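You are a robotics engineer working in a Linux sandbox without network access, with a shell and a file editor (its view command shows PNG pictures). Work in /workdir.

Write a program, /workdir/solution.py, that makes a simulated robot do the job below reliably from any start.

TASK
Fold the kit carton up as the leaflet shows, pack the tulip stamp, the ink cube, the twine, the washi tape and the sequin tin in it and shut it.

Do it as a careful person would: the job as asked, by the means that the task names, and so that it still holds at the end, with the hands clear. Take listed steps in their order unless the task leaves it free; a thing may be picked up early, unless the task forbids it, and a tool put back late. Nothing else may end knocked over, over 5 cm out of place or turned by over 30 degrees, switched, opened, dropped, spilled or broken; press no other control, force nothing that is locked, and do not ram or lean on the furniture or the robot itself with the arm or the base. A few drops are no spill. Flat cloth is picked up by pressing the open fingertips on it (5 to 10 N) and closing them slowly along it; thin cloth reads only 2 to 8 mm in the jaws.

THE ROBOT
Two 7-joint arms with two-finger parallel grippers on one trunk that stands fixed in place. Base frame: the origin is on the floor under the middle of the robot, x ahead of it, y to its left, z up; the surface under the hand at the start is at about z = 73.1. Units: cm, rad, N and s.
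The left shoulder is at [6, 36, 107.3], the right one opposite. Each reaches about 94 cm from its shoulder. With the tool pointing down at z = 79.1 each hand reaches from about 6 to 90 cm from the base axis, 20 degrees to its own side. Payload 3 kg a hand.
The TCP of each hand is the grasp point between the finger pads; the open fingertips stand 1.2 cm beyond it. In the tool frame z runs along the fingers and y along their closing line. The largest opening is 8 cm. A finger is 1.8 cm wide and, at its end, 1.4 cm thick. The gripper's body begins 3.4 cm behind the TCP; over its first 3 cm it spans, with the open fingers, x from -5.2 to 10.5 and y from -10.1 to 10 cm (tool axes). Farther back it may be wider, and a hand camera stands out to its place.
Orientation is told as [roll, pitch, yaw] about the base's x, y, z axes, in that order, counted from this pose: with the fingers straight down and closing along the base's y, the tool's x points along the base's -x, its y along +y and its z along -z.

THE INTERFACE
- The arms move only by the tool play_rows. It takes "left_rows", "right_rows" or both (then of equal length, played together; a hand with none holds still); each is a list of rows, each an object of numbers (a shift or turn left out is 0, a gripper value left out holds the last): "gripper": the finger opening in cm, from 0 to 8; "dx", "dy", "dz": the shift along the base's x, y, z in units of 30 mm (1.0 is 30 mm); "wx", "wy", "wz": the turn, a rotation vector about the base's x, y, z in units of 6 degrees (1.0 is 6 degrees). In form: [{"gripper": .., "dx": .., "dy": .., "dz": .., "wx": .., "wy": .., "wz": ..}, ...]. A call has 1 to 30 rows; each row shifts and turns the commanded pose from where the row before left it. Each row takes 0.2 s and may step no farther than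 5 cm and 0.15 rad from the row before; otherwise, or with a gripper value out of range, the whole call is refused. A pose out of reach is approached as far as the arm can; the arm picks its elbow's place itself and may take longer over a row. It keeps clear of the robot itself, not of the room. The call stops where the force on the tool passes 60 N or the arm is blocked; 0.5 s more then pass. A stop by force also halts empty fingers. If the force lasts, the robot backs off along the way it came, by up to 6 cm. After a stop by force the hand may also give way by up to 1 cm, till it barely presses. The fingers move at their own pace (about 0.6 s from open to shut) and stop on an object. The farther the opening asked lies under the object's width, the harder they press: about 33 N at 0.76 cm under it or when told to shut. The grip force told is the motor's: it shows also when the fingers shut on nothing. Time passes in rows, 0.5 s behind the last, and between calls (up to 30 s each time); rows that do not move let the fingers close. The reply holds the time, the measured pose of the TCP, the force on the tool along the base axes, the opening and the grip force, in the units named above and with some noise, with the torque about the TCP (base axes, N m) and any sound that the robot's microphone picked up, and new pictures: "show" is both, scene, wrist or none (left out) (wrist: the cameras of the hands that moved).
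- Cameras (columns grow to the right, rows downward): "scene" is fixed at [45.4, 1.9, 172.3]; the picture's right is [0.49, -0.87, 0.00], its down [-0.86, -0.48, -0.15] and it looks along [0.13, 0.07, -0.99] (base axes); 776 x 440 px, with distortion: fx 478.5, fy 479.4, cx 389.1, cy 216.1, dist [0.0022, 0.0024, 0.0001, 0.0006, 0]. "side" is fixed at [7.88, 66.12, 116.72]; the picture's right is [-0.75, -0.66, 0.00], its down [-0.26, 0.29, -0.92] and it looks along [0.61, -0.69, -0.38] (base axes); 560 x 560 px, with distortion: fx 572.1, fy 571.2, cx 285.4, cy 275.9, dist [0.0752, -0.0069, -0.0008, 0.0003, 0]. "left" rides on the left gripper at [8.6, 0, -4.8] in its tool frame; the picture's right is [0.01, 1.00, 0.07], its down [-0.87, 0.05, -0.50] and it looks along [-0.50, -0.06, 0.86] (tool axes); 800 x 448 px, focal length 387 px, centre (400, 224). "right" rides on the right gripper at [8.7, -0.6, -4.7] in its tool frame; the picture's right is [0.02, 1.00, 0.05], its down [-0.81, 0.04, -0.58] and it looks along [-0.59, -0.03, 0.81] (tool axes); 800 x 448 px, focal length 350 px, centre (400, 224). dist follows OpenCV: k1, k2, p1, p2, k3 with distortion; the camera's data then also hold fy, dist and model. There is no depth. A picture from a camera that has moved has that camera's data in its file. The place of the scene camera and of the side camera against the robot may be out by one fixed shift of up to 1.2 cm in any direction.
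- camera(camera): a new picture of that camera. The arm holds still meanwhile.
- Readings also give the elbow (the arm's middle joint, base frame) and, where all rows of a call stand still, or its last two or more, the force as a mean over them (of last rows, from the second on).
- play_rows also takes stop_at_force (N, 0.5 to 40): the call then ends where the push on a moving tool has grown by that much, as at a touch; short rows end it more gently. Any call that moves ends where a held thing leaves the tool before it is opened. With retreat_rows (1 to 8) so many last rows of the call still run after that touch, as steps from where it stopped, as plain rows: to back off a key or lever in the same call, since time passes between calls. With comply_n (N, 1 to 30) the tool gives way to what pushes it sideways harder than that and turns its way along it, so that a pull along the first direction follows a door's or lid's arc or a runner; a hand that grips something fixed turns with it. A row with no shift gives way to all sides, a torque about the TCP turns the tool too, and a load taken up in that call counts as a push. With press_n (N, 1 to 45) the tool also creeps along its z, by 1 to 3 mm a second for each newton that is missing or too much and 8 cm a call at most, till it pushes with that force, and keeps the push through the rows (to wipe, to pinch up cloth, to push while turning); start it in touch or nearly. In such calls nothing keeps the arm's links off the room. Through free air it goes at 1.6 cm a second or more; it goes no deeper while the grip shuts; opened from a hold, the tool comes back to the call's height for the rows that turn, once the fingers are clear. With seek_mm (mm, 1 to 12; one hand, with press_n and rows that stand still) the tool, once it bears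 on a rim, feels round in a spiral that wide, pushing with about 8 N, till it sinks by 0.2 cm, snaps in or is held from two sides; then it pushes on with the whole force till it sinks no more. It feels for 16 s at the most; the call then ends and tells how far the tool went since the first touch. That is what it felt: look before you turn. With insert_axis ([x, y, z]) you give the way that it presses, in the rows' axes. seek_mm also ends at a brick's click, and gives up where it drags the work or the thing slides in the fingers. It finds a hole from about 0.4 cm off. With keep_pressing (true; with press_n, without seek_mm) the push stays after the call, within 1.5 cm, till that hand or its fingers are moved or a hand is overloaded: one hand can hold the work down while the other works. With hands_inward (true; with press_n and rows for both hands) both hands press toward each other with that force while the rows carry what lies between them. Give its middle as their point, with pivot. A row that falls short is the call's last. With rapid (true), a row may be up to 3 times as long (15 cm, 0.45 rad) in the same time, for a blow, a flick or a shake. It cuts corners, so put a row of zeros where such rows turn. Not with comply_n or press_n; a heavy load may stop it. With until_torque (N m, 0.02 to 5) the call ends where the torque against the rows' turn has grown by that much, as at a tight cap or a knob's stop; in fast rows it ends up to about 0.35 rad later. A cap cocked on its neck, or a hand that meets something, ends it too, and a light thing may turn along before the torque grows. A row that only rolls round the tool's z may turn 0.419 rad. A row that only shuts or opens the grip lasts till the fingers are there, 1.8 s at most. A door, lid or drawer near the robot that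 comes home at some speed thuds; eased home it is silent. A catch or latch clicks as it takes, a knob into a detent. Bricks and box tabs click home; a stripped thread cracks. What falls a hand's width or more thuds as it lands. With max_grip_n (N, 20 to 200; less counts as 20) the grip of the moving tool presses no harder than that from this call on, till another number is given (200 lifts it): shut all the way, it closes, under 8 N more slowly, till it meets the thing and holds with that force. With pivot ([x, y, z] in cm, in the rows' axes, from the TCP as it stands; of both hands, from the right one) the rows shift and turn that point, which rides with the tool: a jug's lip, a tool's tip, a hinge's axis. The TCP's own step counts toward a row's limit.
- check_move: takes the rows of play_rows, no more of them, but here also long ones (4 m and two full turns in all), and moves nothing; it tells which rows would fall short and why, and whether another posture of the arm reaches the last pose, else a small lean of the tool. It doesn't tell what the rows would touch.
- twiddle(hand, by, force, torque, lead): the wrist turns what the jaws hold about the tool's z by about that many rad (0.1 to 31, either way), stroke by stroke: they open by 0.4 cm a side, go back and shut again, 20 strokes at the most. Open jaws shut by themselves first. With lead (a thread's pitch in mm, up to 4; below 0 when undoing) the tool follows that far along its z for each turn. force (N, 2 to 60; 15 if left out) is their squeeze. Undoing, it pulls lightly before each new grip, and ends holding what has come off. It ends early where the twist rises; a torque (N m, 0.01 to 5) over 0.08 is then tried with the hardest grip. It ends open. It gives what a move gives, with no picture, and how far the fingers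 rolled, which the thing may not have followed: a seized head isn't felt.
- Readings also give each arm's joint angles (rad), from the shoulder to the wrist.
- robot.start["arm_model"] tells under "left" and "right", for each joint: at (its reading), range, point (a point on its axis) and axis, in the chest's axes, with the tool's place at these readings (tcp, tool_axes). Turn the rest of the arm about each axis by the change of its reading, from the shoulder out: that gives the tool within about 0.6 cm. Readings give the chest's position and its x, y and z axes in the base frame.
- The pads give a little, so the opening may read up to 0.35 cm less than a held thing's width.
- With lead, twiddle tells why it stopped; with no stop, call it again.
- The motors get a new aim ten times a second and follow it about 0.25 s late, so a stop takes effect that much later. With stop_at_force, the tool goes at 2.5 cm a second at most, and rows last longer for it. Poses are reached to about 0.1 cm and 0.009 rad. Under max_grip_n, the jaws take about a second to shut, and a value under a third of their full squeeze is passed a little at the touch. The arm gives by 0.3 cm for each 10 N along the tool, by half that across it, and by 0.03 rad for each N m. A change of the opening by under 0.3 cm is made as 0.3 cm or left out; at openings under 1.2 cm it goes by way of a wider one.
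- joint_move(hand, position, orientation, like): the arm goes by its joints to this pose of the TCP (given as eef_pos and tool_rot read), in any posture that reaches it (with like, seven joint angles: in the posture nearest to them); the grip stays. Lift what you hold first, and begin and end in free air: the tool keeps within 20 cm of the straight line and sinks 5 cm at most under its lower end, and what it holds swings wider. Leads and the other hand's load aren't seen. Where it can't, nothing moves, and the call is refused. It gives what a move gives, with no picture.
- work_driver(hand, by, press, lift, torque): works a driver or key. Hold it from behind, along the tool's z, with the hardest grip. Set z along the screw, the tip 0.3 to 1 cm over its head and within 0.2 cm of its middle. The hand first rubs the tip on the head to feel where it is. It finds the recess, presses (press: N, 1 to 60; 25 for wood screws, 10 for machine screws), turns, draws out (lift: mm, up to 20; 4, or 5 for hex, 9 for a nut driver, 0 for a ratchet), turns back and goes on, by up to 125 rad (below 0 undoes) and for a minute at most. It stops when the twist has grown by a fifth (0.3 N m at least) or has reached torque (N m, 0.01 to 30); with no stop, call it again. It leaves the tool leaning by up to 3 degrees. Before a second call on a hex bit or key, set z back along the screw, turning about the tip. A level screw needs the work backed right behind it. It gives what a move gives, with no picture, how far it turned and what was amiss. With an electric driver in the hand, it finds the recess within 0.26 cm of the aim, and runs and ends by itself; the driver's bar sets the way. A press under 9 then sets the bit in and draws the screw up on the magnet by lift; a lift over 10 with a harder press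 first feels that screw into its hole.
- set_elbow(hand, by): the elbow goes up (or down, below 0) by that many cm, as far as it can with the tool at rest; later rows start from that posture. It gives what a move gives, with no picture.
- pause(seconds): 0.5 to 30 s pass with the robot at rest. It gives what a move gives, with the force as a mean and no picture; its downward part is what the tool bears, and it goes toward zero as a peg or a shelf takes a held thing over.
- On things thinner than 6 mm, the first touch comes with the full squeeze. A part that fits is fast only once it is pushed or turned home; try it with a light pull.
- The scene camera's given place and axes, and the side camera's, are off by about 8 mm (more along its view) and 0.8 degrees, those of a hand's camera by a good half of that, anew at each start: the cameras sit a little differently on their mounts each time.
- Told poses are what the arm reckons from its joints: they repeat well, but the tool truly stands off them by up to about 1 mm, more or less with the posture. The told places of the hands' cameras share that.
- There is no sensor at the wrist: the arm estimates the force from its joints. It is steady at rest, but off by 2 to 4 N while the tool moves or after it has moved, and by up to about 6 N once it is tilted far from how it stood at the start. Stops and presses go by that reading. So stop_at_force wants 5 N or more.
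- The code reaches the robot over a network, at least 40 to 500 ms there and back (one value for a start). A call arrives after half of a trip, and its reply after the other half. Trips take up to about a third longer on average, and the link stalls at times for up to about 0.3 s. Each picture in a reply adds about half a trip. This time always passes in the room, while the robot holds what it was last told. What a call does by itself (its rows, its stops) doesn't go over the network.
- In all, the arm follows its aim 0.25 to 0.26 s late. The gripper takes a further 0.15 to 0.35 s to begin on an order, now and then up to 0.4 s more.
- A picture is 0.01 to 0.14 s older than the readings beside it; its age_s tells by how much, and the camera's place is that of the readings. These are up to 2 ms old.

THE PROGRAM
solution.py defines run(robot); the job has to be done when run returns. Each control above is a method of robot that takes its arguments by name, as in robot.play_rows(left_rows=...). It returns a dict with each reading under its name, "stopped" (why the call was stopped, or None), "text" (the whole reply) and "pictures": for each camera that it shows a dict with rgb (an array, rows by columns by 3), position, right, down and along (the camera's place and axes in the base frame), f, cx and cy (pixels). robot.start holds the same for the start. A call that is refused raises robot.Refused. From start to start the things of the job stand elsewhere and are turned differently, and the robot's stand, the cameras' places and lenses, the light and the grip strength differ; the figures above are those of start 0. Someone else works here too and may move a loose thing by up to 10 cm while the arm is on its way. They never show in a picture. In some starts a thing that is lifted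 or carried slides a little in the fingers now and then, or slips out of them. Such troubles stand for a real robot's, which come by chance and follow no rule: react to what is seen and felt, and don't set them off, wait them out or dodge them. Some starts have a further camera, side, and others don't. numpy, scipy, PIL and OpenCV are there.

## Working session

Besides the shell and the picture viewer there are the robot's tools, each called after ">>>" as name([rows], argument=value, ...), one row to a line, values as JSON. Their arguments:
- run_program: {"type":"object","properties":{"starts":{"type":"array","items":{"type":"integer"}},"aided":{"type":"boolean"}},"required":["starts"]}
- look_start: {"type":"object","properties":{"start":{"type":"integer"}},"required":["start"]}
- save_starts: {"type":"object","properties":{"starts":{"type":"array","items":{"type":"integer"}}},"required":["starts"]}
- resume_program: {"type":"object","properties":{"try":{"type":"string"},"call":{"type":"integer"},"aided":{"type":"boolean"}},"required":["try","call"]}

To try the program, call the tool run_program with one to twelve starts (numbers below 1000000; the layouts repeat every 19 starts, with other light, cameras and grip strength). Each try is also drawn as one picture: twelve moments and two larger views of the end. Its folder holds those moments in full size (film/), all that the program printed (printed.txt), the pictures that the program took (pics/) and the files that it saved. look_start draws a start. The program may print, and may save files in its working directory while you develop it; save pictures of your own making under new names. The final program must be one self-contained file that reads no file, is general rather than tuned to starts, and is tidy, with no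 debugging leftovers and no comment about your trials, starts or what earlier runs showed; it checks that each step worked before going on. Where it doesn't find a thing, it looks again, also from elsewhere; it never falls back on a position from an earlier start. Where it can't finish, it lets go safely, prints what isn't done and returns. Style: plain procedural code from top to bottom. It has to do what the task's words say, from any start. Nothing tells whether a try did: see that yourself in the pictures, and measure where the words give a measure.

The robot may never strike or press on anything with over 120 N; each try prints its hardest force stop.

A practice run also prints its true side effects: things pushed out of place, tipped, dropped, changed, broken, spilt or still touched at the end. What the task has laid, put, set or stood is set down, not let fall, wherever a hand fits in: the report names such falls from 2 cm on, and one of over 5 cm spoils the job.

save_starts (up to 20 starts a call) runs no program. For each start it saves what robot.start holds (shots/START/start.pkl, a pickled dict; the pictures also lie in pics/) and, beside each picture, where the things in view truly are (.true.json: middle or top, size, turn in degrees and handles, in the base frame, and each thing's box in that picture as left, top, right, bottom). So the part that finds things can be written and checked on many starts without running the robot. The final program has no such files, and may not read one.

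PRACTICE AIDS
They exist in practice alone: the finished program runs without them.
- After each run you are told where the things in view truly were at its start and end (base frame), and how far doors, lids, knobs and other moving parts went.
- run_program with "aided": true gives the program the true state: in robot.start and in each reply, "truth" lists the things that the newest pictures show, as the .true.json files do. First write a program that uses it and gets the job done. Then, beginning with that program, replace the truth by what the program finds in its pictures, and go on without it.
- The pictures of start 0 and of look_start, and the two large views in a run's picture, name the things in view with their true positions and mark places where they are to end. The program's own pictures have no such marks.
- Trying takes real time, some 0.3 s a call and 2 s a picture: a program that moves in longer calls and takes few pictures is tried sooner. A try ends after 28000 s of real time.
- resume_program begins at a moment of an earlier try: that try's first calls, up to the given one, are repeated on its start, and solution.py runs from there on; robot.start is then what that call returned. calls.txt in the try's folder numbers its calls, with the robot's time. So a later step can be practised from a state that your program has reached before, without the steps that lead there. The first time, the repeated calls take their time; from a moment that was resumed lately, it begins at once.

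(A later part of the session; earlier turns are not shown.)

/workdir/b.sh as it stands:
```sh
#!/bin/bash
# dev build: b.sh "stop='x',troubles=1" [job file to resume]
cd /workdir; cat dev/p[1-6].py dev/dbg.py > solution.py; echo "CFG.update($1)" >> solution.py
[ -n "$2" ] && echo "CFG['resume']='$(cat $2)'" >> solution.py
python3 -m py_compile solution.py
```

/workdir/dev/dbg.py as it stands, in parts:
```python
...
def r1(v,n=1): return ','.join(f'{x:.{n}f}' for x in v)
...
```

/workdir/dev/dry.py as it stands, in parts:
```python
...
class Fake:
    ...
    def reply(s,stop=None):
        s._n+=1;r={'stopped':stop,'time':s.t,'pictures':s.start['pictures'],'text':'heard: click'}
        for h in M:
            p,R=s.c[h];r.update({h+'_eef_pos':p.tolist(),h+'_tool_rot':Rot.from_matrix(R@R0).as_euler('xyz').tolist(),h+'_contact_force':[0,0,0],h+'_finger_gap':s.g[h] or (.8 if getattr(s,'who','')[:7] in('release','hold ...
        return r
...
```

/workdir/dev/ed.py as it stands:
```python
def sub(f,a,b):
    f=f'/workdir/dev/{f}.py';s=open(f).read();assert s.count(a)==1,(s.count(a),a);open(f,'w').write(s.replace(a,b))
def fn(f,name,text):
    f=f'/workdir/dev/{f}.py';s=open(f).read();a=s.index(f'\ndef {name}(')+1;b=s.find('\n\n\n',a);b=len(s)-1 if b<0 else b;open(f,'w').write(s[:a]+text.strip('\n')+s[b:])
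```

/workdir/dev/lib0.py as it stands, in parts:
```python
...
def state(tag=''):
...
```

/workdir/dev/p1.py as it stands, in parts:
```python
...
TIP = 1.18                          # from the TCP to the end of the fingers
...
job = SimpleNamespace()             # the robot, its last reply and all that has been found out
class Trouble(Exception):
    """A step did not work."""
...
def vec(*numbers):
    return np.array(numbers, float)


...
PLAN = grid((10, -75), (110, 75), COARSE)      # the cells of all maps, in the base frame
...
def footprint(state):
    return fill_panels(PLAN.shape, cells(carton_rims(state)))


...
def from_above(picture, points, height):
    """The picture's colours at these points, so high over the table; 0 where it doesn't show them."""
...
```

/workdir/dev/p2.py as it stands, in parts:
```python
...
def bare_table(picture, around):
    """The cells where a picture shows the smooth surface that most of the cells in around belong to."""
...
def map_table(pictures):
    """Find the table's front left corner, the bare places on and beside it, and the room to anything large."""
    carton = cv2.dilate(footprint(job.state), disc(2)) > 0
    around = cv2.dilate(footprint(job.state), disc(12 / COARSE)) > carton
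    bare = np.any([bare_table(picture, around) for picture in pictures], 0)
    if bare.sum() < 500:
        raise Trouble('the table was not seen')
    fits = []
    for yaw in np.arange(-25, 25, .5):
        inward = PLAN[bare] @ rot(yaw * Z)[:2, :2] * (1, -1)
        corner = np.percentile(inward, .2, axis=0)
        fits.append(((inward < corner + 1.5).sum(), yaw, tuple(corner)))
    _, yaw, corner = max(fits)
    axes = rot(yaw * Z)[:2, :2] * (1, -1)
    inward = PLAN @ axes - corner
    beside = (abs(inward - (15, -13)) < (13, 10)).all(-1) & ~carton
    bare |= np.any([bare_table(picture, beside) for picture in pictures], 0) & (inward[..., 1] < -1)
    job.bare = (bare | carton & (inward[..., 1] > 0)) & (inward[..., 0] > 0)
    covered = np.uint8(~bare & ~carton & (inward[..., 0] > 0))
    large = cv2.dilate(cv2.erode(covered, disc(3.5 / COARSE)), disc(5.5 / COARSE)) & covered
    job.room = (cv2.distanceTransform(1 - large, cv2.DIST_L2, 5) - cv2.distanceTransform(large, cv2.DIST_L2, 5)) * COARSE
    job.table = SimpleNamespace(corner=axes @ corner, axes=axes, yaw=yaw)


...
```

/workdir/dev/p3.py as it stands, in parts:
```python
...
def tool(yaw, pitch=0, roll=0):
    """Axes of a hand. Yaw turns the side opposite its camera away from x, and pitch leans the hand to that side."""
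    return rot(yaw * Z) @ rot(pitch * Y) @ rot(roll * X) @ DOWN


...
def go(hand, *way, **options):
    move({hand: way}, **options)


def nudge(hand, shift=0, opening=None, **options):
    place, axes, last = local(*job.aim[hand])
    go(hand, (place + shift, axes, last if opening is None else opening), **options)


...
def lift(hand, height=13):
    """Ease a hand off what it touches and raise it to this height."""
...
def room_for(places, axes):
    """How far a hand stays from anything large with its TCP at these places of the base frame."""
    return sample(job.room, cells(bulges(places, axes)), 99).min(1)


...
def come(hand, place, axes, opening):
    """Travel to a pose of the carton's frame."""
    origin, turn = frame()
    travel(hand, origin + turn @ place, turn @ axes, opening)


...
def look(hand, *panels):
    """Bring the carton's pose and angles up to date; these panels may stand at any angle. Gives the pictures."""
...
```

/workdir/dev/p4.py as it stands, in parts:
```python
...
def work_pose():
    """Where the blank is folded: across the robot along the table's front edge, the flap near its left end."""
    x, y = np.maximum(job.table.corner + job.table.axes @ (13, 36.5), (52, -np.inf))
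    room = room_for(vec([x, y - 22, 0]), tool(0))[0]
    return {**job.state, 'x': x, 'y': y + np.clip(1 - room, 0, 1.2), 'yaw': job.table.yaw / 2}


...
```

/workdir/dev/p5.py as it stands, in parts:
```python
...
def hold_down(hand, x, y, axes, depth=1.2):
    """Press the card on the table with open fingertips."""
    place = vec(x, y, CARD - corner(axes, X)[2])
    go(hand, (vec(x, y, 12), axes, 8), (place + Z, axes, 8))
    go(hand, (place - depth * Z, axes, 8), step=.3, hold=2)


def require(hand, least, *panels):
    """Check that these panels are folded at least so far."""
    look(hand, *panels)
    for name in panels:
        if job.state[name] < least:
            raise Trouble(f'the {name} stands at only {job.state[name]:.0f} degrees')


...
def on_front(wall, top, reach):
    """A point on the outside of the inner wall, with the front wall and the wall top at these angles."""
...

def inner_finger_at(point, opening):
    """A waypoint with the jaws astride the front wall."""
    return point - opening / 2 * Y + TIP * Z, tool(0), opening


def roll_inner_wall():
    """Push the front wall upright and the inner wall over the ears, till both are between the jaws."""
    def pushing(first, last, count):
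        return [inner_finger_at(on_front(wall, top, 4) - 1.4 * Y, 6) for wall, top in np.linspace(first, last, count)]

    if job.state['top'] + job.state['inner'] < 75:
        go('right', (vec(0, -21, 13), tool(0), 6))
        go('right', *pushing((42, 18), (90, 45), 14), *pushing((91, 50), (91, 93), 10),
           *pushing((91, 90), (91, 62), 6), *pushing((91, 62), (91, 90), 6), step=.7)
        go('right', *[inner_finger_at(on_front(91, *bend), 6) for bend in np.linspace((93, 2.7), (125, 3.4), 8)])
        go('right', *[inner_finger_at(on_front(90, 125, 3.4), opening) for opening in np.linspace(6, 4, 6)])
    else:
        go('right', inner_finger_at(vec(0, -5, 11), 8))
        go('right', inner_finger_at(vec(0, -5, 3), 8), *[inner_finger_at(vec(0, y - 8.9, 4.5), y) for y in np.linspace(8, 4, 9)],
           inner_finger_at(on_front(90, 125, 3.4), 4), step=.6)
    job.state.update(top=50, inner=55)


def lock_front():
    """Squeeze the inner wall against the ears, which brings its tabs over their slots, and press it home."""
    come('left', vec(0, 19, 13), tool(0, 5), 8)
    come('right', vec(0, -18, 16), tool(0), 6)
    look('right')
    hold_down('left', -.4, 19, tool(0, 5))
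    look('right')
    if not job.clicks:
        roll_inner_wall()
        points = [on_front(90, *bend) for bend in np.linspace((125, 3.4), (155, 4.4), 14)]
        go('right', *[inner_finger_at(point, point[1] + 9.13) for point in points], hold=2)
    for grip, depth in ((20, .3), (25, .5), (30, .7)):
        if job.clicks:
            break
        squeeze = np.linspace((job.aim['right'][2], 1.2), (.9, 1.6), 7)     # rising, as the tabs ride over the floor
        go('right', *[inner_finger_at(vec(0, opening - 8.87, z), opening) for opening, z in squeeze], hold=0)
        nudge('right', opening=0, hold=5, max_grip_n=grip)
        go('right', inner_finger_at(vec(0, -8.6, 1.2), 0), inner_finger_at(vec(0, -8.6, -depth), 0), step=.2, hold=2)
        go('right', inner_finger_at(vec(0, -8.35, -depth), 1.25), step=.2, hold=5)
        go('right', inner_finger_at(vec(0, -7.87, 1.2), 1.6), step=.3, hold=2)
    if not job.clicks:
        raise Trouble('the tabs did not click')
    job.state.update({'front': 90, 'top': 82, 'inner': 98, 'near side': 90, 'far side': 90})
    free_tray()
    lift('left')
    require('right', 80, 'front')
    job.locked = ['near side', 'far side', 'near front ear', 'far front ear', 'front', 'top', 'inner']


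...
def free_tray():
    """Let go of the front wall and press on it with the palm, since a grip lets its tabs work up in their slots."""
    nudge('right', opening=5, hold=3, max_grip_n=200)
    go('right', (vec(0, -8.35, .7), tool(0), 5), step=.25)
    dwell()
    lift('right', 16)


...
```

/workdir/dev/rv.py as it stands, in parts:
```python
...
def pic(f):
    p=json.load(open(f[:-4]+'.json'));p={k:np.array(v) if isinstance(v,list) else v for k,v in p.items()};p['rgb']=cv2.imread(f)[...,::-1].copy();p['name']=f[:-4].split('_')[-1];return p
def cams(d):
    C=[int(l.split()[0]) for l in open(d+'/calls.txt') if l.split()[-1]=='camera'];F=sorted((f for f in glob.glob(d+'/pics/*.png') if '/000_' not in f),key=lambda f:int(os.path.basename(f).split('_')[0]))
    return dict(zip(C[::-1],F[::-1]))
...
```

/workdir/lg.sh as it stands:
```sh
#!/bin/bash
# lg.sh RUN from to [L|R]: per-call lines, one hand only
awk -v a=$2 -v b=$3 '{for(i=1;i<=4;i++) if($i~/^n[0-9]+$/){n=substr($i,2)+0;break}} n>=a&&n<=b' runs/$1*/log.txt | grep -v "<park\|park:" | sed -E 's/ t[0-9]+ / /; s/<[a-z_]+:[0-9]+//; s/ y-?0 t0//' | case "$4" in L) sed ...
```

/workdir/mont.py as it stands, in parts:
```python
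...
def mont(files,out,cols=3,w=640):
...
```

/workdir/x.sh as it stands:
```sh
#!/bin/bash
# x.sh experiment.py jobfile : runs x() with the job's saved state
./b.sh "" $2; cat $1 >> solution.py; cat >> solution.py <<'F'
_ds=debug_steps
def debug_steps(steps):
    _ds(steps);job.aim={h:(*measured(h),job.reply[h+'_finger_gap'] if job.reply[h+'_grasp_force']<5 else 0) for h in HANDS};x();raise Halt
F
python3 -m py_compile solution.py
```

```bash
cd /workdir && grep -h "lock_front:117[34]" runs/06[56]*/log.txt | sed -E 's/ t[0-9]+ / /; s/ y-?0 t0//; s/ L\[[^]]*\] F\[[^]]*\] g[0-9.-]+//; s/C\[[^]]*\]//; s/lock_front://' | grep " 1173" | awk '{print $5,$NF}' | tr '\n' ' '; ls runs/066_start20[14]/job06*; cat > dev/x1.py <<'F'
def astride(y,z,opening,roll=0):
    axes=tool(0,0,roll)
    return vec(0,y,z)-axes@vec(0,opening/2,TIP),axes,opening
def x():
    gap=job.reply['right_finger_gap']
    for _ in range(3):
        go('right',astride(gap-8.85,1.3,gap+.6,-9),turn=3)
        go('right',*[astride(g-8.87,1.3,g,r) for g,r in np.linspace((gap,-9),(.9,0),8)],hold=0)
        nudge('right',opening=0,hold=4)
        gap=job.reply['right_finger_gap']
        if gap<.95: break
F
./x.sh dev/x1.py $(ls runs/066_start204/job06* | head -1)
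```

```text
g0.94 click g0.91 tab[-8.06,0.27] g0.94 click g0.93 tab[-8.07,0.23] g0.91 tab[-8.06,0.41] g0.91 tab[-8.06,0.40] g0.91 tab[-8.06,0.38] g0.94 click g0.92 tab[-8.06,0.30] g1.37 tab[-7.37,0.35] g0.92 tab[-8.07,0.31] g0.92 tab[-8.06,0.30] g2.06 tab[-6.46,0.38] g1.75 tab[-6.89,0.37] g1.01 tab[-7.86,0.33] g1.01 tab[-7.91,0.33] g0.93 tab[-8.09,0.31] g0.92 tab[-8.07,0.31] g1.97 tab[-6.72,0.37] g0.94 tab[-8.07,0.31] runs/066_start201/job06_331.b64
runs/066_start201/job06_364.b64
runs/066_start201/job06_385.b64
runs/066_start201/job06_406.b64
runs/066_start201/job06_427.b64
runs/066_start204/job06_302.b64
runs/066_start204/job06_340.b64
```

>>> resume_program(try="066_start204", call=315, aided=true)

```text
start 204: the program ran to its end; ended at 925 s after 3 calls; force stops 0; side effects: kit box front is still touched; kit box inner is still touched; kit box back is still touched; kit box lid is still touched; picture: runs/067_start204/film.png
truly, at the start (base frame, cm): kit carton middle [56.4, -1.9, 72.9], turned -24.0 degrees; tulip stamp middle [71.8, -24.0, 73.8], turned -68.0 degrees; kit carton inside top [56.4, -1.7, 73.1], turned -24.0 degrees; ink cube middle [75.3, 19.5, 74.0], turned -163.0 degrees; twine middle [82.5, 30.5, 73.8], turned 109.0 degrees; washi tape middle [73.6, 7.7, 74.0], turned -146.0 degrees; sequin tin middle [79.5, -4.3, 73.6], turned -112.0 degrees; model window wall middle [70.3, -32.4, 79.2], turned -9.0 degrees; model tulip middle [59.2, -36.1, 76.4], turned -99.0 degrees; model clock wall middle [72.8, -38.3, 79.2], turned -9.0 degrees; wall rack middle [67.4, -34.4, 74.1], turned -99.0 degrees; kit carton right front ear middle [61.5, -16.5, 72.9], turned to 0.0 degrees (shut 90.0, open 0.0); kit carton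 inner wall middle [49.4, -17.3, 72.9], turned to -0.0 degrees (shut 90.0, open 0.0); kit carton wall top middle [50.6, -14.7, 72.9], turned to -0.0 degrees (shut 90.0, open 0.0); kit carton front wall middle [51.7, -12.1, 72.9], turned to -0.0 degrees (shut 90.0, open 0.0); model drawer unit middle [66.3, -51.4, 75.8], turned -127.0 degrees
truly, at the end (base frame, cm): kit carton middle [55.5, 4.9, 72.9], turned 1.0 degrees; tulip stamp middle [78.3, -17.4, 73.8], turned -30.0 degrees; kit carton inside top [55.5, 5.1, 73.1], turned 1.0 degrees; ink cube middle [77.4, 34.5, 73.7], turned -179.0 degrees; twine middle [82.5, 30.5, 73.8], turned 109.0 degrees; washi tape middle [83.5, 37.5, 73.7], turned -86.0 degrees; sequin tin middle [77.8, -4.4, 73.6], turned -127.0 degrees; kit carton inner wall middle [55.7, -3.1, 75.7], turned to 108.8 degrees (shut 90.0, open 0.0); kit carton front wall middle [55.7, -3.7, 75.5], turned to 90.0 degrees (shut 90.0, open 0.0); kit carton wall top middle [55.7, -3.4, 78.1], turned to 71.3 degrees (shut 90.0, open 0.0); kit carton lid middle [55.0, 26.8, 72.9], turned to 0.1 degrees (shut 90.0, open 0.0); kit carton right front ear middle [60.9, -3.3, 75.5], turned to 89.6 degrees (shut 90.0, open 0.0); kit carton left front ear middle [50.5, -3.5, 75.5], turned to 89.6 degrees (shut 90.0, open 0.0); kit carton back wall middle [55.2, 16.1, 72.9], turned to -0.2 degrees (shut 90.0, open 0.0); kit carton left lid wing middle [45.3, 26.9, 72.9], turned to 0.1 degrees (shut 90.0, open 0.0); kit carton right lid wing middle [64.7, 27.4, 72.9], turned to 0.1 degrees (shut 90.0, open 0.0)
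truly, parts that move: kit carton right front ear turns from 90 (shut) to 0 (open) degrees: 0 at the start, -53.7 to 151.8 on the way, 89.6 at the end; kit carton inner wall turns from 90 (shut) to 0 (open) degrees: -0 at the start, -0 to 108.9 on the way, 108.8 at the end; kit carton wall top turns from 90 (shut) to 0 (open) degrees: -0 at the start, -0 to 97.6 on the way, 71.3 at the end; kit carton front wall turns from 90 (shut) to 0 (open) degrees: -0 at the start, -0 to 90.6 on the way, 90 at the end; kit carton left back ear turns from 90 (shut) to 0 (open) degrees: 0 at the start, -62.1 to 154.5 on the way, 91.8 at the end; kit carton left lid wing turns from 90 (shut) to 0 (open) degrees: 0 at the start, 0 to 0.1 on the way, 0.1 at the end; kit carton left side turns from 90 (shut) to 0 (open) degrees: -0 at the start, -0 to 155.7 on the way, 85.2 at the end; kit carton back wall turns from 90 (shut) to 0 (open) degrees: -0 at the start, -0.2 to 0.3 on the way, -0.2 at the end
```

```bash
cd /workdir && ./lg.sh 067 0 9999 R; cat > dev/x1.py <<'F'
def astride(y,z,opening,roll=0):
    axes=tool(0,0,roll)
    return vec(0,y,z)-axes@vec(0,opening/2,TIP),axes,opening
def x():
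    for depth in (.2,.4,.5,.6):
        gap=job.reply['right_finger_gap']
        go('right',astride(gap-8.85,1.3,gap+.6,-9),turn=3,max_grip_n=200)
        go('right',*[astride(g-8.87,1.3,g,r) for g,r in np.linspace((gap,-9),(.9,0),8)],hold=0)
        nudge('right',opening=0,hold=4)
        if job.reply['right_finger_gap']<1 and not job.clicks:
            go('right',astride(-7.9,1.3,1.25),hold=3)
            go('right',astride(-7.9,.8,1.25),step=.15)
            nudge('right',opening=0,hold=5)
            go('right',astride(-8.55,-depth,0),step=.2,hold=2)
            go('right',astride(-8.2,-depth,1.25),step=.2,hold=5)
            go('right',astride(-7.87,1.2,1.6),step=.3,hold=2)
        if job.clicks: break
F
./x.sh dev/x1.py $(ls runs/066_start204/job06* | head -1)
```

```text
  n303 x:1516 R[-0.08,-7.43,2.70] F[-1,2,3] g3.86 C[-0.0,-0.1,0.1] y-1 t0 nfe=90 ffe=90 fro=90 top=97 inn=53
  n304 x:1517 R[0.07,-8.26,2.84] F[0,3,9] g1.34 C[-0.0,-0.1,0.1] y-1 t0 nfe=91 ffe=91 top=71 inn=102
  n305 x:1518 R[0.05,-8.51,2.84] F[-0,-2,9] g0.91 C[-0.0,-0.1,0.1] y-1 t0 nfe=90 ffe=90 inn=109
```

```bash
cd /workdir && sed -i 's/^def x():/def x(): lock_front2()\ndef lock_front2():/' dev/x1.py && ./x.sh dev/x1.py $(ls runs/066_start204/job06* | head -1)
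```

```text
(no output)
```

>>> resume_program(try="066_start204", call=315, aided=true)

```text
start 204: the program ran to its end; ended at 939 s after 9 calls; force stops 0; side effects: kit box inner is still touched; kit box back is still touched; kit box lid is still touched; picture: runs/068_start204/film.png
truly, at the start (base frame, cm): kit carton middle [56.4, -1.9, 72.9], turned -24.0 degrees; tulip stamp middle [71.8, -24.0, 73.8], turned -68.0 degrees; kit carton inside top [56.4, -1.7, 73.1], turned -24.0 degrees; ink cube middle [75.3, 19.5, 74.0], turned -163.0 degrees; twine middle [82.5, 30.5, 73.8], turned 109.0 degrees; washi tape middle [73.6, 7.7, 74.0], turned -146.0 degrees; sequin tin middle [79.5, -4.3, 73.6], turned -112.0 degrees; model window wall middle [70.3, -32.4, 79.2], turned -9.0 degrees; model tulip middle [59.2, -36.1, 76.4], turned -99.0 degrees; model clock wall middle [72.8, -38.3, 79.2], turned -9.0 degrees; wall rack middle [67.4, -34.4, 74.1], turned -99.0 degrees; kit carton right front ear middle [61.5, -16.5, 72.9], turned to 0.0 degrees (shut 90.0, open 0.0); kit carton inner wall middle [49.4, -17.3, 72.9], turned to -0.0 degrees (shut 90.0, open 0.0); kit carton wall top middle [50.6, -14.7, 72.9], turned to -0.0 degrees (shut 90.0, open 0.0); kit carton front wall middle [51.7, -12.1, 72.9], turned to -0.0 degrees (shut 90.0, open 0.0); model drawer unit middle [66.3, -51.4, 75.8], turned -127.0 degrees
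truly, at the end (base frame, cm): kit carton middle [55.5, 4.9, 73.0], turned 1.0 degrees; tulip stamp middle [78.3, -17.4, 73.8], turned -30.0 degrees; kit carton inside top [55.5, 5.1, 73.2], turned 1.0 degrees; ink cube middle [77.4, 34.5, 73.7], turned -179.0 degrees; twine middle [82.5, 30.5, 73.8], turned 109.0 degrees; washi tape middle [83.5, 37.5, 73.7], turned -86.0 degrees; sequin tin middle [77.8, -4.4, 73.6], turned -127.0 degrees; kit carton front wall middle [55.7, -3.7, 75.7], turned to 89.5 degrees (shut 90.0, open 0.0); kit carton inner wall middle [55.7, -3.0, 75.7], turned to 88.9 degrees (shut 90.0, open 0.0); kit carton lid middle [55.0, 26.8, 72.9], turned to 0.3 degrees (shut 90.0, open 0.0); kit carton wall top middle [55.7, -3.4, 78.2], turned to 90.3 degrees (shut 90.0, open 0.0); kit carton left front ear middle [50.5, -3.5, 75.7], turned to 89.6 degrees (shut 90.0, open 0.0); kit carton back wall middle [55.3, 16.1, 72.9], turned to 0.4 degrees (shut 90.0, open 0.0); kit carton left lid wing middle [45.3, 26.9, 72.9], turned to 0.1 degrees (shut 90.0, open 0.0); kit carton right lid wing middle [64.7, 27.4, 72.9], turned to 0.1 degrees (shut 90.0, open 0.0); kit carton right side middle [63.7, 5.1, 75.6], turned to 90.1 degrees (shut 90.0, open 0.0)
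truly, parts that move: kit carton right front ear turns from 90 (shut) to 0 (open) degrees: 0 at the start, 0 to 0 on the way, 0 at the end; kit carton inner wall turns from 90 (shut) to 0 (open) degrees: -0 at the start, -0 to 109.3 on the way, 88.9 at the end; kit carton wall top turns from 90 (shut) to 0 (open) degrees: -0 at the start, -0 to 97.6 on the way, 90.3 at the end; kit carton front wall turns from 90 (shut) to 0 (open) degrees: -0 at the start, -0 to 90.5 on the way, 89.5 at the end; kit carton lid turns from 90 (shut) to 0 (open) degrees: 0 at the start, 0 to 0.7 on the way, 0.3 at the end; kit carton left front ear turns from 90 (shut) to 0 (open) degrees: 89.6 at the start, 89.6 to 91.1 on the way, 89.6 at the end; kit carton back wall turns from 90 (shut) to 0 (open) degrees: -0 at the start, -0.9 to 0.4 on the way, 0.4 at the end; kit carton left lid wing turns from 90 (shut) to 0 (open) degrees: 0.1 at the start, 0.1 to 0.1 on the way, 0.1 at the end
```

```bash
cd /workdir && ./lg.sh 068 0 9999 R
```

```text
  n303 lock_front2:1517 R[-0.08,-7.43,2.70] F[-1,2,3] g3.86 C[-0.0,-0.1,0.1] y-1 t0 ns=90 nfe=90 fro=90 top=97 inn=53 tab[-5.46,0.71]
  n304 lock_front2:1518 R[0.07,-8.21,2.83] F[-2,6,8] g1.42 C[-0.0,-0.1,0.1] y-1 t0 fs=90 top=71 inn=100 tab[-7.25,0.35]
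  n305 lock_front2:1519 R[0.04,-8.51,2.85] F[-2,-0,11] g0.91 C[-0.0,-0.1,0.1] y-1 t0 inn=109 tab[-8.07,0.31]
  n306 lock_front2:1521 R[0.01,-8.60,2.36] F[2,1,1] g1.22 C[-0.0,-0.1,0.1] y-1 t0 top=76 inn=103 tab[-7.98,0.25]
  n307 lock_front2:1522 R[0.05,-8.54,2.07] F[2,1,5] g1.22 C[-0.0,-0.1,0.1] y-1 t0 top=80 inn=99 tab[-7.95,0.21]
  n308 lock_front2:1523 R[0.04,-8.52,2.07] F[2,2,4] g0.91 C[-0.0,-0.1,0.1] y-1 t0 tab[-8.07,0.20]heard: click, click
  n309 lock_front2:1524 R[0.06,-8.50,2.05] F[-7,-5,27] g0.91 C[-0.0,-0.1,0.1] y-1 t0 tab[-8.07,0.20]
  n310 lock_front2:1525 R[0.04,-8.51,1.96] F[-6,1,25] g1.22 C[-0.0,-0.1,0.1] y-1 t0 top=90 inn=89 tab[-7.95,0.09]
  n311 lock_front2:1526 R[0.04,-8.75,2.19] F[-1,0,2] g1.63 C[-0.0,-0.1,0.2] y-1 t1 tab[-7.95,0.09]
```

```bash
cd /workdir/dev && python3 - <<'F'
from ed import *
fn('p5','inner_finger_at','''
def inner_finger_at(point, opening, roll=0):
    """A waypoint with the jaws astride the front wall."""
    axes = tool(0, 0, roll)
    return point - axes @ vec(0, opening / 2, TIP), axes, opening
''')
sub('p5','''    job.state.update(top=50, inner=55)
''','''    job.state.update(top=50, inner=55)
    points = [on_front(90, *bend) for bend in np.linspace((125, 3.4), (155, 4.4), 14)]
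    go('right', *[inner_finger_at(point, point[1] + 9.13) for point in points], hold=2)


def seat_tabs(depth):
    """Squeeze the inner wall against the ears, and if its tabs are then over their slots, press with the palm."""
    def at(y, z, opening, roll=0):
        return inner_finger_at(vec(0, y, z), opening, roll)

    gap = job.reply['right_finger_gap']
    squeeze = np.linspace((gap, -9), (.9, 0), 8)    # the roll lifts the tabs, which drag on the floor
    go('right', at(gap - 8.85, 1.3, gap + .6, -9), turn=3)
    go('right', *[at(opening - 8.87, 1.3, opening, roll) for opening, roll in squeeze], hold=0)
    nudge('right', opening=0, hold=4)
    job.state.update(front=90, top=82, inner=98)
    if job.reply['right_finger_gap'] < .99:
        go('right', at(-7.9, 1.3, 1.25), hold=3)
        go('right', at(-7.9, .8, 1.25), step=.15)
        nudge('right', opening=0, hold=5)
        go('right', at(-8.5, -depth, 0), step=.2, hold=2)
        go('right', at(-8.1, -depth, 1.25), step=.2, hold=5)
    go('right', at(-7.87, 1.2, 1.6), step=.3, hold=2)
''')
fn('p5','lock_front','''
def lock_front():
    come('left', vec(0, 19, 13), tool(0, 5), 8)
    come('right', vec(0, -18, 16), tool(0), 6)
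    look('right')
    hold_down('left', -.4, 19, tool(0, 5))
    look('right')
    if job.clicks:
        go('right', (vec(0, -8.35, 12), tool(0), 5), (vec(0, -8.35, 3), tool(0), 5))
    else:
        roll_inner_wall()
    for depth in (.1, .2, .3, .4, .5):
        if not job.clicks:
            seat_tabs(depth)
    if not job.clicks:
        raise Trouble('the tabs did not click')
    job.state.update({'front': 90, 'top': 82, 'inner': 98, 'near side': 90, 'far side': 90})
    free_tray()
    lift('left')
    require('right', 80, 'front')
    job.locked = ['near side', 'far side', 'near front ear', 'far front ear', 'front', 'top', 'inner']
''')
F
cd ..; ./b.sh "stop='raise_back',troubles=2" runs/066_start201/job06_331.b64; grep -h "heard" runs/06[2-6]*/log.txt | sed -E 's/.* (lock_front|free_tray|[a-z_]+):[0-9]+.*heard/\1 heard/' | sort | uniq -c
```

```text
     25 lock_front heard: click, click
      1 travel heard: thud
```

>>> resume_program(try="066_start201", call=330, aided=true)

```text
start 201: the program ran to its end; ended at 1004 s after 48 calls; force stops 0; side effects: none; picture: runs/069_start201/film.png
truly, at the start (base frame, cm): kit carton middle [62.0, -15.3, 73.3], turned -22.0 degrees; tulip stamp middle [76.5, 23.5, 74.1], turned 86.0 degrees; kit carton inside top [62.0, -15.1, 73.4], turned -22.0 degrees; ink cube middle [87.9, 4.9, 74.1], turned -126.0 degrees; twine middle [79.3, -13.0, 74.2], turned -74.0 degrees; washi tape middle [75.9, -34.9, 74.0], turned -101.0 degrees; sequin tin middle [74.4, -26.8, 74.1], turned 152.0 degrees; model tulip middle [56.7, -44.1, 76.6], turned -109.0 degrees; model window wall middle [67.7, -42.4, 79.2], turned -19.0 degrees; kit carton left lid wing middle [61.3, 9.0, 73.3], turned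 to 0.0 degrees (shut 90.0, open 0.0); kit carton left back ear middle [56.2, -0.9, 73.3], turned to -0.0 degrees (shut 90.0, open 0.0); kit carton inner wall middle [55.6, -31.0, 73.3], turned to 0.0 degrees (shut 90.0, open 0.0); model clock wall middle [69.1, -48.3, 79.2], turned -19.0 degrees; kit carton wall top middle [56.7, -28.4, 73.3], turned to 0.0 degrees (shut 90.0, open 0.0); wall rack middle [64.7, -43.9, 74.4], turned -109.0 degrees; kit carton front wall middle [57.7, -25.7, 73.3], turned to 0.0 degrees (shut 90.0, open 0.0)
truly, at the end (base frame, cm): kit carton middle [60.2, -2.5, 73.3], turned -3.0 degrees; tulip stamp middle [82.5, 22.0, 74.1], turned 176.0 degrees; kit carton inside top [60.2, -2.4, 73.4], turned -3.0 degrees; ink cube middle [82.4, 36.7, 74.1], turned -9.0 degrees; twine middle [81.5, -18.8, 74.2], turned -88.0 degrees; washi tape middle [80.9, -36.6, 74.0], turned -42.0 degrees; sequin tin middle [82.4, -28.4, 74.1], turned 158.0 degrees; model tulip middle [56.7, -44.1, 76.6], turned -109.0 degrees; model desk top middle [48.7, -61.8, 73.6], turned -69.0 degrees; model drawer unit middle [56.9, -60.9, 76.0], turned -66.0 degrees; model window wall middle [67.7, -42.4, 79.2], turned -19.0 degrees; model clock wall middle [69.1, -48.3, 79.2], turned -19.0 degrees; wall rack middle [64.7, -43.9, 74.4], turned -109.0 degrees; model book chest middle [48.5, -77.3, 74.8], turned -70.0 degrees
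truly, parts that move: kit carton left lid wing turns from 90 (shut) to 0 (open) degrees: 0 at the start, 0 to 0.2 on the way, 0.2 at the end; kit carton left back ear turns from 90 (shut) to 0 (open) degrees: -0 at the start, -45.3 to 152.9 on the way, 91.2 at the end; kit carton inner wall turns from 90 (shut) to 0 (open) degrees: 0 at the start, 0 to 116.9 on the way, 91 at the end; kit carton wall top turns from 90 (shut) to 0 (open) degrees: 0 at the start, 0 to 88.6 on the way, 88.2 at the end; kit carton front wall turns from 90 (shut) to 0 (open) degrees: 0 at the start, 0 to 90.7 on the way, 89.4 at the end; kit carton right front ear turns from 90 (shut) to 0 (open) degrees: 0 at the start, -48.2 to 150.9 on the way, 89.6 at the end; kit carton left front ear turns from 90 (shut) to 0 (open) degrees: 0 at the start, -45.4 to 153.4 on the way, 89.6 at the end; kit carton back wall turns from 90 (shut) to 0 (open) degrees: -0.1 at the start, -1.4 to 0.8 on the way, -0 at the end
```

```bash
cd /workdir && ./lg.sh 069 345 9999 R; for s in 202 206; do echo == $s; grep -E "^look|TROUBLE|lay_out:9" runs/066_start$s/log.txt | tail -n +6 | grep -B14 -m1 "cannot get" | cut -c1-170; done
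```

```text
  n345 roll_inner_wall:1149 R[-0.01,-8.15,4.83] F[2,1,6] g5.99 C[-0.1,0.1,0.1] nfe=94 ffe=96 inn=70 tab[-3.90,2.59]
  n346 roll_inner_wall:1150 R[-0.05,-7.20,4.77] F[3,-1,4] g4.0 C[-0.1,-0.0,0.1] ffe=91 top=58 tab[-3.98,2.53]
  n347 roll_inner_wall:1157 R[-0.08,-7.48,2.73] F[2,3,5] g3.19 C[-0.1,-0.0,0.1] nfe=90 fro=89 top=78 inn=75 tab[-5.69,0.88]
  n348 seat_tabs:1167 R[-0.15,-7.36,2.90] F[1,2,2] g3.81 C[-0.1,-0.0,0.1] ffe=89 tab[-5.57,0.99]
  n349 seat_tabs:1168 R[-0.03,-8.30,3.00] F[1,4,8] g0.92 C[-0.0,0.1,0.1] top=68 inn=111 tab[-8.06,0.33]
  n350 seat_tabs:1169 R[-0.02,-8.30,3.00] F[0,4,9] g0.9 C[-0.0,0.1,0.1] tab[-8.07,0.33]
  n351 seat_tabs:1172 R[-0.09,-8.38,2.69] F[2,4,3] g1.23 C[-0.0,0.1,0.1] inn=108 tab[-7.86,0.33]
  n352 seat_tabs:1173 R[-0.10,-8.37,2.27] F[4,5,4] g1.23 C[-0.0,0.1,0.1] tab[-7.85,0.33]
  n353 seat_tabs:1174 R[-0.10,-8.40,2.24] F[5,5,1] g0.9 C[-0.0,-0.0,0.1] top=72 tab[-8.08,0.29]
  n354 seat_tabs:1175 R[-0.09,-8.39,2.23] F[-3,1,23] g0.9 C[-0.0,-0.0,0.1] tab[-8.07,0.29]
  n355 seat_tabs:1176 R[-0.06,-8.39,2.12] F[-2,5,20] g1.23 C[-0.0,-0.0,0.1] top=70 tab[-7.92,0.32]
  n356 seat_tabs:1177 R[-0.13,-8.62,2.40] F[2,6,-1] g1.65 C[-0.0,-0.0,0.3] y0 t1 tab[-7.92,0.33]
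  n357 seat_tabs:1167 R[-0.12,-8.15,2.85] F[3,1,0] g2.27 C[-0.0,-0.0,0.2] y0 t1 top=67 inn=103 tab[-7.23,0.44]
  n358 seat_tabs:1168 R[-0.06,-8.38,2.73] F[1,2,0] g0.9 C[0.1,-0.0,0.1] fro=90 top=63 inn=117 tab[-8.06,0.39] STOP:row 8 (right hand): the held thing left the tool; the commanded pose is now
  n359 seat_tabs:1168 R[-0.04,-8.38,2.73] F[-1,1,6] g0.9 C[0.1,-0.0,0.1] tab[-8.06,0.39]
  n360 seat_tabs:1169 R[-0.04,-8.37,2.73] F[-1,1,7] g0.9 C[0.1,-0.0,0.1] tab[-8.06,0.39]
  n361 seat_tabs:1172 R[-0.01,-8.46,2.53] F[0,4,2] g1.32 C[0.1,-0.0,0.1] top=66 inn=112 tab[-7.89,0.36]
  n362 seat_tabs:1173 R[-0.03,-8.42,2.15] F[1,3,6] g1.32 C[0.1,-0.0,0.1] top=68 inn=109 tab[-7.87,0.34]
  n363 seat_tabs:1174 R[-0.00,-8.41,2.14] F[2,4,6] g0.9 C[0.1,-0.0,0.1] inn=111 tab[-8.07,0.33]
  n364 seat_tabs:1175 R[0.02,-8.41,2.13] F[-10,-1,27] g0.9 C[0.1,-0.0,0.1] tab[-8.07,0.33]
  n365 seat_tabs:1176 R[0.04,-8.37,1.96] F[-5,4,23] g1.2 C[0.1,-0.0,0.1] top=84 inn=96 tab[-7.95,0.17]heard: click, click
  n366 seat_tabs:1177 R[-0.04,-8.62,2.37] F[2,1,-1] g1.62 C[0.1,-0.0,0.3] y0 t1 tab[-7.94,0.17]
  n367 free_tray:1228 R[-0.02,-8.65,2.35] F[-0,0,-0] g5.01 C[0.1,-0.0,0.1] tab[-7.94,0.17]
  n368 free_tray:1229 R[-0.01,-8.39,1.89] F[-10,-9,28] g5.01 C[0.1,-0.0,0.1] top=88 inn=91 tab[-7.98,0.10]
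  n369 dwell:432 R[0.00,-8.38,1.89] F[-9,-9,27] g5.01 C[0.2,-0.0,0.1]
  n370 lift:503 R[-0.08,-8.33,16.03] F[1,0,-1] g5.01 C[0.2,-0.0,0.1]
  n371 lift:503 R[0.01,-8.31,15.95] F[1,0,-1] g5.01 C[-0.1,0.1,0.1] tab[-7.95,0.12]
look n373 require seen153 err[0.15,-0.08] y-0.1 ns=89 fro=90 top=82 inn=98
  n374 lift:503 R[-0.05,-8.30,15.95] F[1,-0,-1] g5.01 C[-0.1,0.1,0.1] ns=89 fs=89
  n376 lift:503 R[-0.07,-8.30,21.97] F[2,1,-1] g5.01 C[-0.1,0.1,0.1]
look n379 keep_track seen210 err[0.23,-0.22] y0.4
STEP 7 raise_back n379 at 60.42,-2.73,357.40,73.20
== 202
look n80 keep_track seen101 err[0.02,0.02] y0.0
look n99 keep_track seen101 err[0.02,0.02] y0.0
look n103 lay_out seen86 err[-0.07,0.12] y-0.2
  n104 t345 lay_out:936 L[12.93,15.75,2.31] F[2,-1,-1] g0.0 R[-9.84,-15.75,2.34] F[-1,-1,0] g0.0 C[0.1,-0.1,0.1] y0 t0
  n105 t348 lay_out:937 L[12.01,15.32,1.32] F[2,0,-1] g0.0 R[-9.34,-15.34,1.32] F[-1,-0,1] g0.0 C[0.2,-0.0,0.1] y0 t0
  n106 t353 lay_out:938 L[11.75,27.30,1.32] F[2,-1,-0] g0.0 R[-7.57,-4.44,1.36] F[1,-2,-0] g0.0 C[0.8,11.2,0.1] y3 t0
  n107 t356 lay_out:941 L[12.89,15.77,15.30] F[1,-1,-0] g0.0 R[-9.78,-15.75,15.36] F[0,1,-1] g0.0 C[0.1,-0.1,0.1] y-0 t0
look n109 lay_out seen58 err[-0.07,0.10] y-0.5
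look n117 keep_track seen96 err[-0.06,0.18] y-0.1
TROUBLE n117 the hands cannot get at the blank
== 206
look n200 lay_out seen120 err[-0.07,-0.12] y0.1
  n201 t537 lay_out:936 L[9.97,-15.46,2.52] F[2,1,-1] g0.0 R[-12.99,15.46,2.23] F[-1,0,1] g0.0 C[0.1,0.1,0.2] y-0 t0
  n202 t540 lay_out:937 L[9.44,-15.01,1.52] F[4,-3,1] g0.0 R[-12.07,14.97,1.21] F[-3,2,1] g0.0 C[0.3,-0.1,0.2] y-0 t0
  n203 t543 lay_out:938 L[0.34,-17.12,1.56] F[2,-2,-1] g0.0 R[-4.53,19.43,1.20] F[-2,4,2] g0.0 C[-0.8,0.4,0.2] y-28 t0
  n204 t545 lay_out:941 L[9.95,-15.46,15.56] F[1,2,-1] g0.0 R[-12.82,15.51,15.26] F[-1,-1,-0] g0.0 C[0.4,-0.1,0.2] y-0 t0
look n206 lay_out seen124 err[-0.05,-0.12] y0.1
look n214 keep_track seen132 err[0.00,-0.11] y0.0
look n219 lay_out seen119 err[-0.01,-0.08] y0.1
  n220 t586 lay_out:936 L[12.91,15.73,2.46] F[1,3,-2] g0.0 R[-12.96,15.45,2.26] F[-1,0,1] g0.0 C[0.0,0.1,0.2] y-0 t0
  n221 t588 lay_out:937 L[11.92,15.25,1.37] F[1,2,-2] g0.0 R[-12.05,14.97,1.21] F[-1,-0,1] g0.0 C[0.2,-0.1,0.2] y-0 t0
  n222 t590 lay_out:938 L[13.62,12.87,1.41] F[2,1,-3] g0.0 R[-9.94,17.25,1.24] F[0,-2,0] g0.0 C[0.2,-0.7,0.2] y-7 t0
  n223 t592 lay_out:941 L[12.93,15.77,15.42] F[-2,2,-2] g0.0 R[-12.90,15.39,15.27] F[-1,-0,0] g0.0 C[1.5,-0.7,0.2] y4 t0
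look n225 lay_out seen121 err[0.01,0.01] y-0.2
look n233 keep_track seen131 err[0.03,-0.06] y-0.0
TROUBLE n233 the hands cannot get at the blank
```

```bash
cd /workdir && export OMP_NUM_THREADS=1 OPENBLAS_NUM_THREADS=1 && (cd dev; python3 - <<'F'
from ed import *
sub('p5',"(.1, .2, .3, .4, .5)","(.3, .4, .5, .6, .6)")
sub('p5',"go('right', at(-7.9, .8, 1.25), step=.15)","go('right', at(-7.9, .7, 1.25), step=.15)")
F
); ./b.sh ""; cat > dev/mv.py <<'F'
# maps: mv.py RUN... -> v/o.png
import sys
sys.path[:0]=['/workdir/dev']
from rv import *
ims=[]
for d in sys.argv[1:]:
    f=sorted(glob.glob(d+'/job01_*.b64'),key=lambda f:int(f.split('_')[-1][:-4]))[0]
    vars(job).update(pickle.loads(zlib.decompress(base64.b64decode(open(f).read())))[2])
    F=cams(d);P=[pic(F[k]) for k in sorted(F)[:9]];map_table(P)
    for p in (P[0],P[1]):
        im=from_above(p,PLAN,0)[...,::-1].astype(np.uint8);im=cv2.resize(im,None,fx=2.5,fy=2.5)
        for m,c in((job.bare,(0,255,0)),(job.room<0,(0,0,255)),(footprint(work_pose()),(255,255,0))):
            cv2.drawContours(im,cv2.findContours(cv2.resize(np.uint8(m),None,fx=2.5,fy=2.5,interpolation=0),cv2.RETR_LIST,1)[0],-1,c,1)
        ims.append(im[::-1,::-1].copy())
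    print(d,job.table.corner,job.table.yaw,work_pose()['x'],work_pose()['y'])
mont(ims,'/workdir/v/o.png',2,700)
F
python3 dev/mv.py runs/066_start202 runs/066_start206 runs/059_start54
```

```text
runs/066_start202 [29.15700347 49.46180622] 3.0 52.0 13.692195631320168
runs/066_start206 [36.25120159 44.59051181] 6.0 52.99527514246985 9.649332650210908
runs/059_start54 [37.07042632 36.19601479] 6.0 53.81449987177298 1.2548356294699232
```

View /workdir/v/o.png

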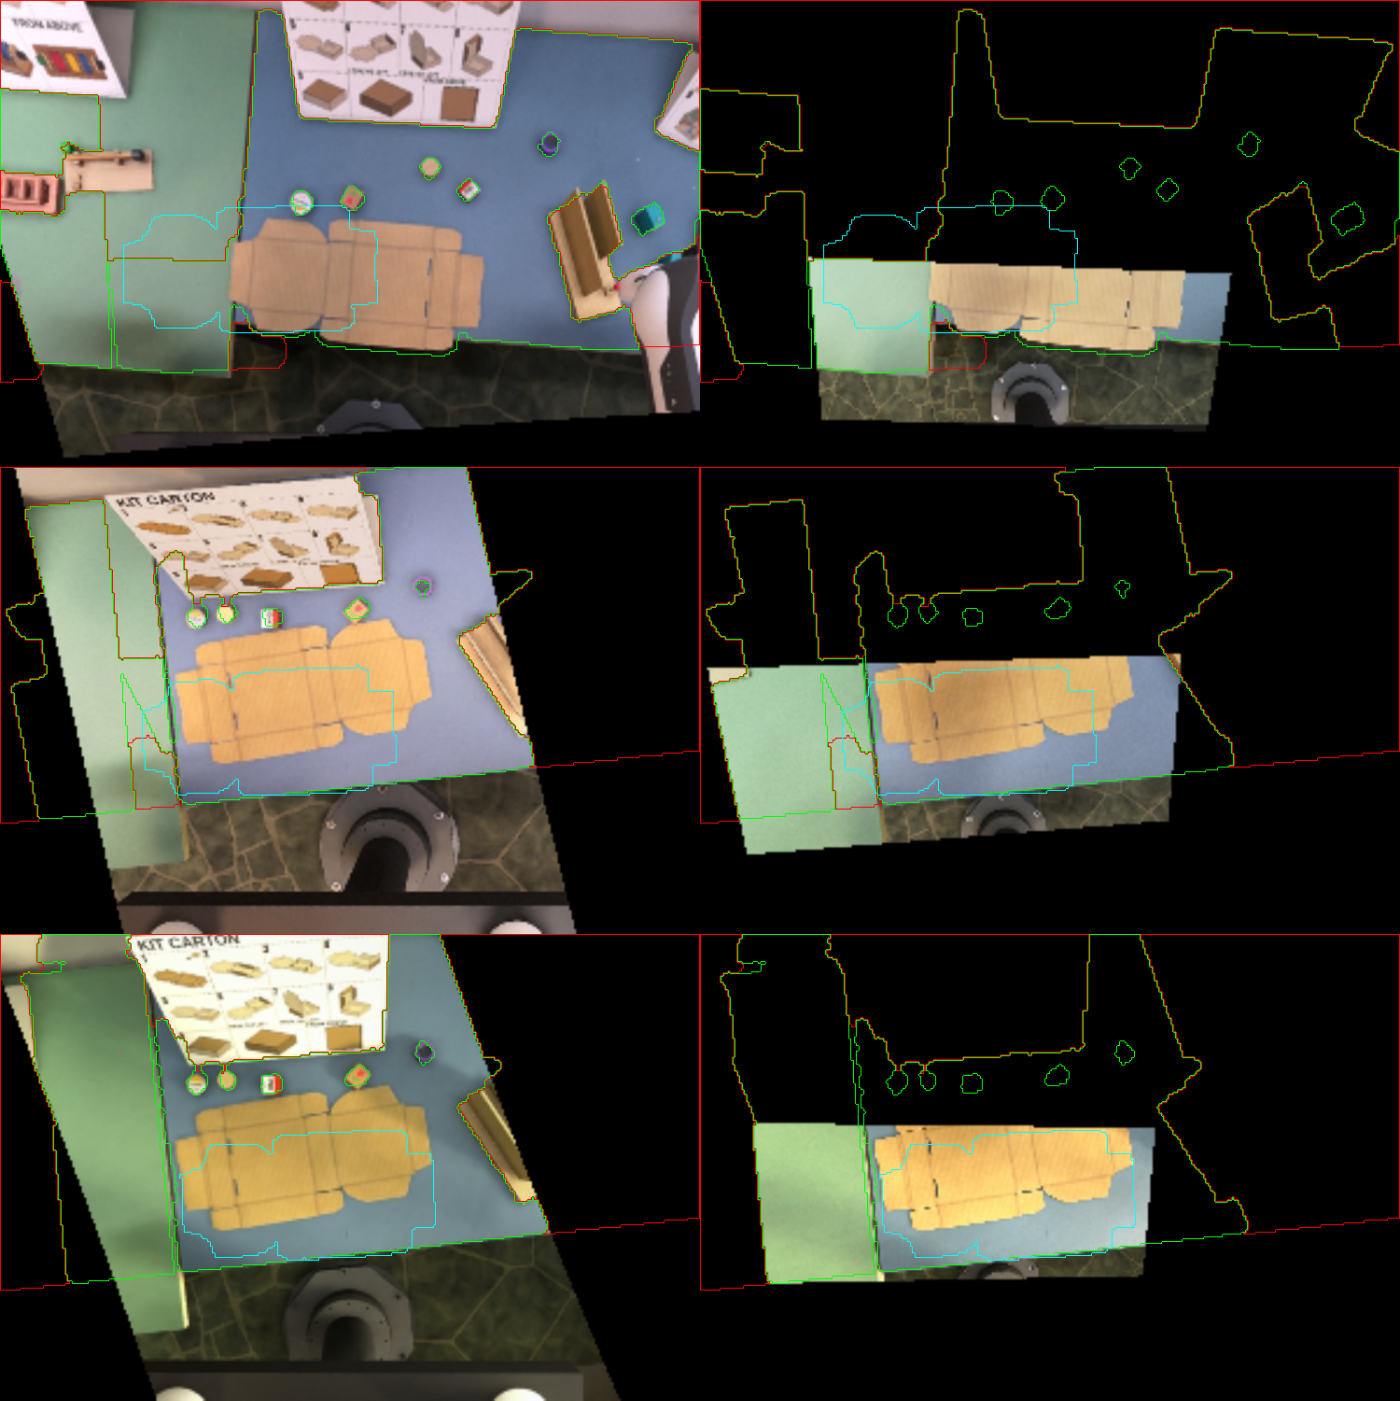

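```bash
cd /workdir && export OMP_NUM_THREADS=1 OPENBLAS_NUM_THREADS=1 && (cd dev; python3 - <<'F'
from ed import *
sub('p2',"""    bare = np.any([bare_table(picture, around) for picture in pictures], 0)
""","""    around = max((bare_table(picture, around) & around for picture in pictures), key=np.sum)
    bare = np.any([bare_table(picture, around) for picture in pictures], 0)
""")
F
); ./b.sh ""; cat > dev/t_map2.py <<'F'
import sys
sys.path[:0]=['/workdir/dev']
from rv import *
def one(d):
  try:
    f=sorted(glob.glob(d+'/job01_*.b64'),key=lambda f:int(f.split('_')[-1][:-4]))[0]
    vars(job).update(pickle.loads(zlib.decompress(base64.b64decode(open(f).read())))[2])
    F=cams(d);P=[pic(F[k]) for k in sorted(F)[:9]];map_table(P);s=int(d.split('start')[1]);w=work_pose()
    inward=(PLAN-job.table.corner)@job.table.axes
    return s%19,f"{s}:{r1(job.table.corner)}/{job.table.yaw:.1f} a{(job.bare&(inward[...,1]>0)).sum()//400}+{(job.bare&(inward[...,1]<0)).sum()//400} r{room_for(vec([w['x'],w['y']-22,0]),tool(0))[0]:.0f}"
  except Exception as e: return -1,d
if __name__=='__main__':
    from multiprocessing import Pool
    best={}
    for f in sorted(glob.glob('runs/[01][0-9][0-9]*/job01_*.b64')):
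        d=os.path.dirname(f)
        if glob.glob(d+'/job00*'): best[d.split('start')[1]]=d
    R={}
    for k,o in Pool(2).map(one,list(best.values())): R.setdefault(k,[]).append(o)
    for k in sorted(R): print(k,' | '.join(R[k]))
F
python3 dev/t_map2.py
```

```text
0 57:37.5,39.9/3.5 a48+17 r3 | 76:37.6,40.1/3.5 a50+18 r4 | 209:37.1,39.7/4.0 a47+10 r4
1 58:43.4,31.7/1.5 a48+13 r9
2 59:33.8,28.8/2.0 a46+23 r6 | 97:33.6,28.9/2.5 a49+23 r5
3 60:38.7,33.1/2.5 a46+20 r3
4 80:35.8,30.8/3.0 a51+21 r5
5 81:41.5,35.8/-6.5 a51+22 r6
6 82:34.7,38.0/-4.5 a51+15 r6
7 83:34.4,31.3/4.0 a46+20 r4
8 84:36.8,28.5/6.5 a45+21 r7
9 85:49.7,36.0/-6.0 a48+20 r2 | 104:49.6,36.6/-6.0 a48+17 r5
10 86:48.9,36.0/-5.0 a47+0 r7 | 105:48.0,35.8/-5.0 a48+20 r7 | 200:48.9,35.5/-5.0 a48+20 r6
11 68:49.7,33.9/-5.5 a48+18 r1 | 201:49.8,33.9/-5.5 a50+20 r1
12 88:40.5,24.3/-4.0 a44+18 r1 | 202:41.1,24.5/-4.5 a46+25 r1
13 51:44.8,31.7/-4.0 a43+18 r1 | 89:45.0,32.1/-4.5 a45+22 r2 | 203:45.1,31.9/-4.5 a48+20 r2
14 90:39.3,39.2/4.5 a52+6 r0 | 109:39.1,39.6/4.5 a53+17 r1 | 204:39.2,39.2/4.5 a52+18 r1
15 91:37.9,39.0/4.0 a48+18 r3 | 205:37.5,39.2/4.0 a46+14 r3
16 16:37.1,35.9/6.0 a41+20 r1 | 54:37.1,36.2/6.0 a34+17 r3 | 206:37.1,36.3/6.0 a35+18 r3
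17 93:42.7,39.0/-1.0 a51+16 r7 | 207:43.0,39.5/-1.5 a48+13 r6
18 94:34.4,40.8/-2.0 a51+18 r-1 | 113:34.4,40.3/-2.0 a52+18 r-1 | 208:34.3,40.8/-2.0 a49+15 r-1
```

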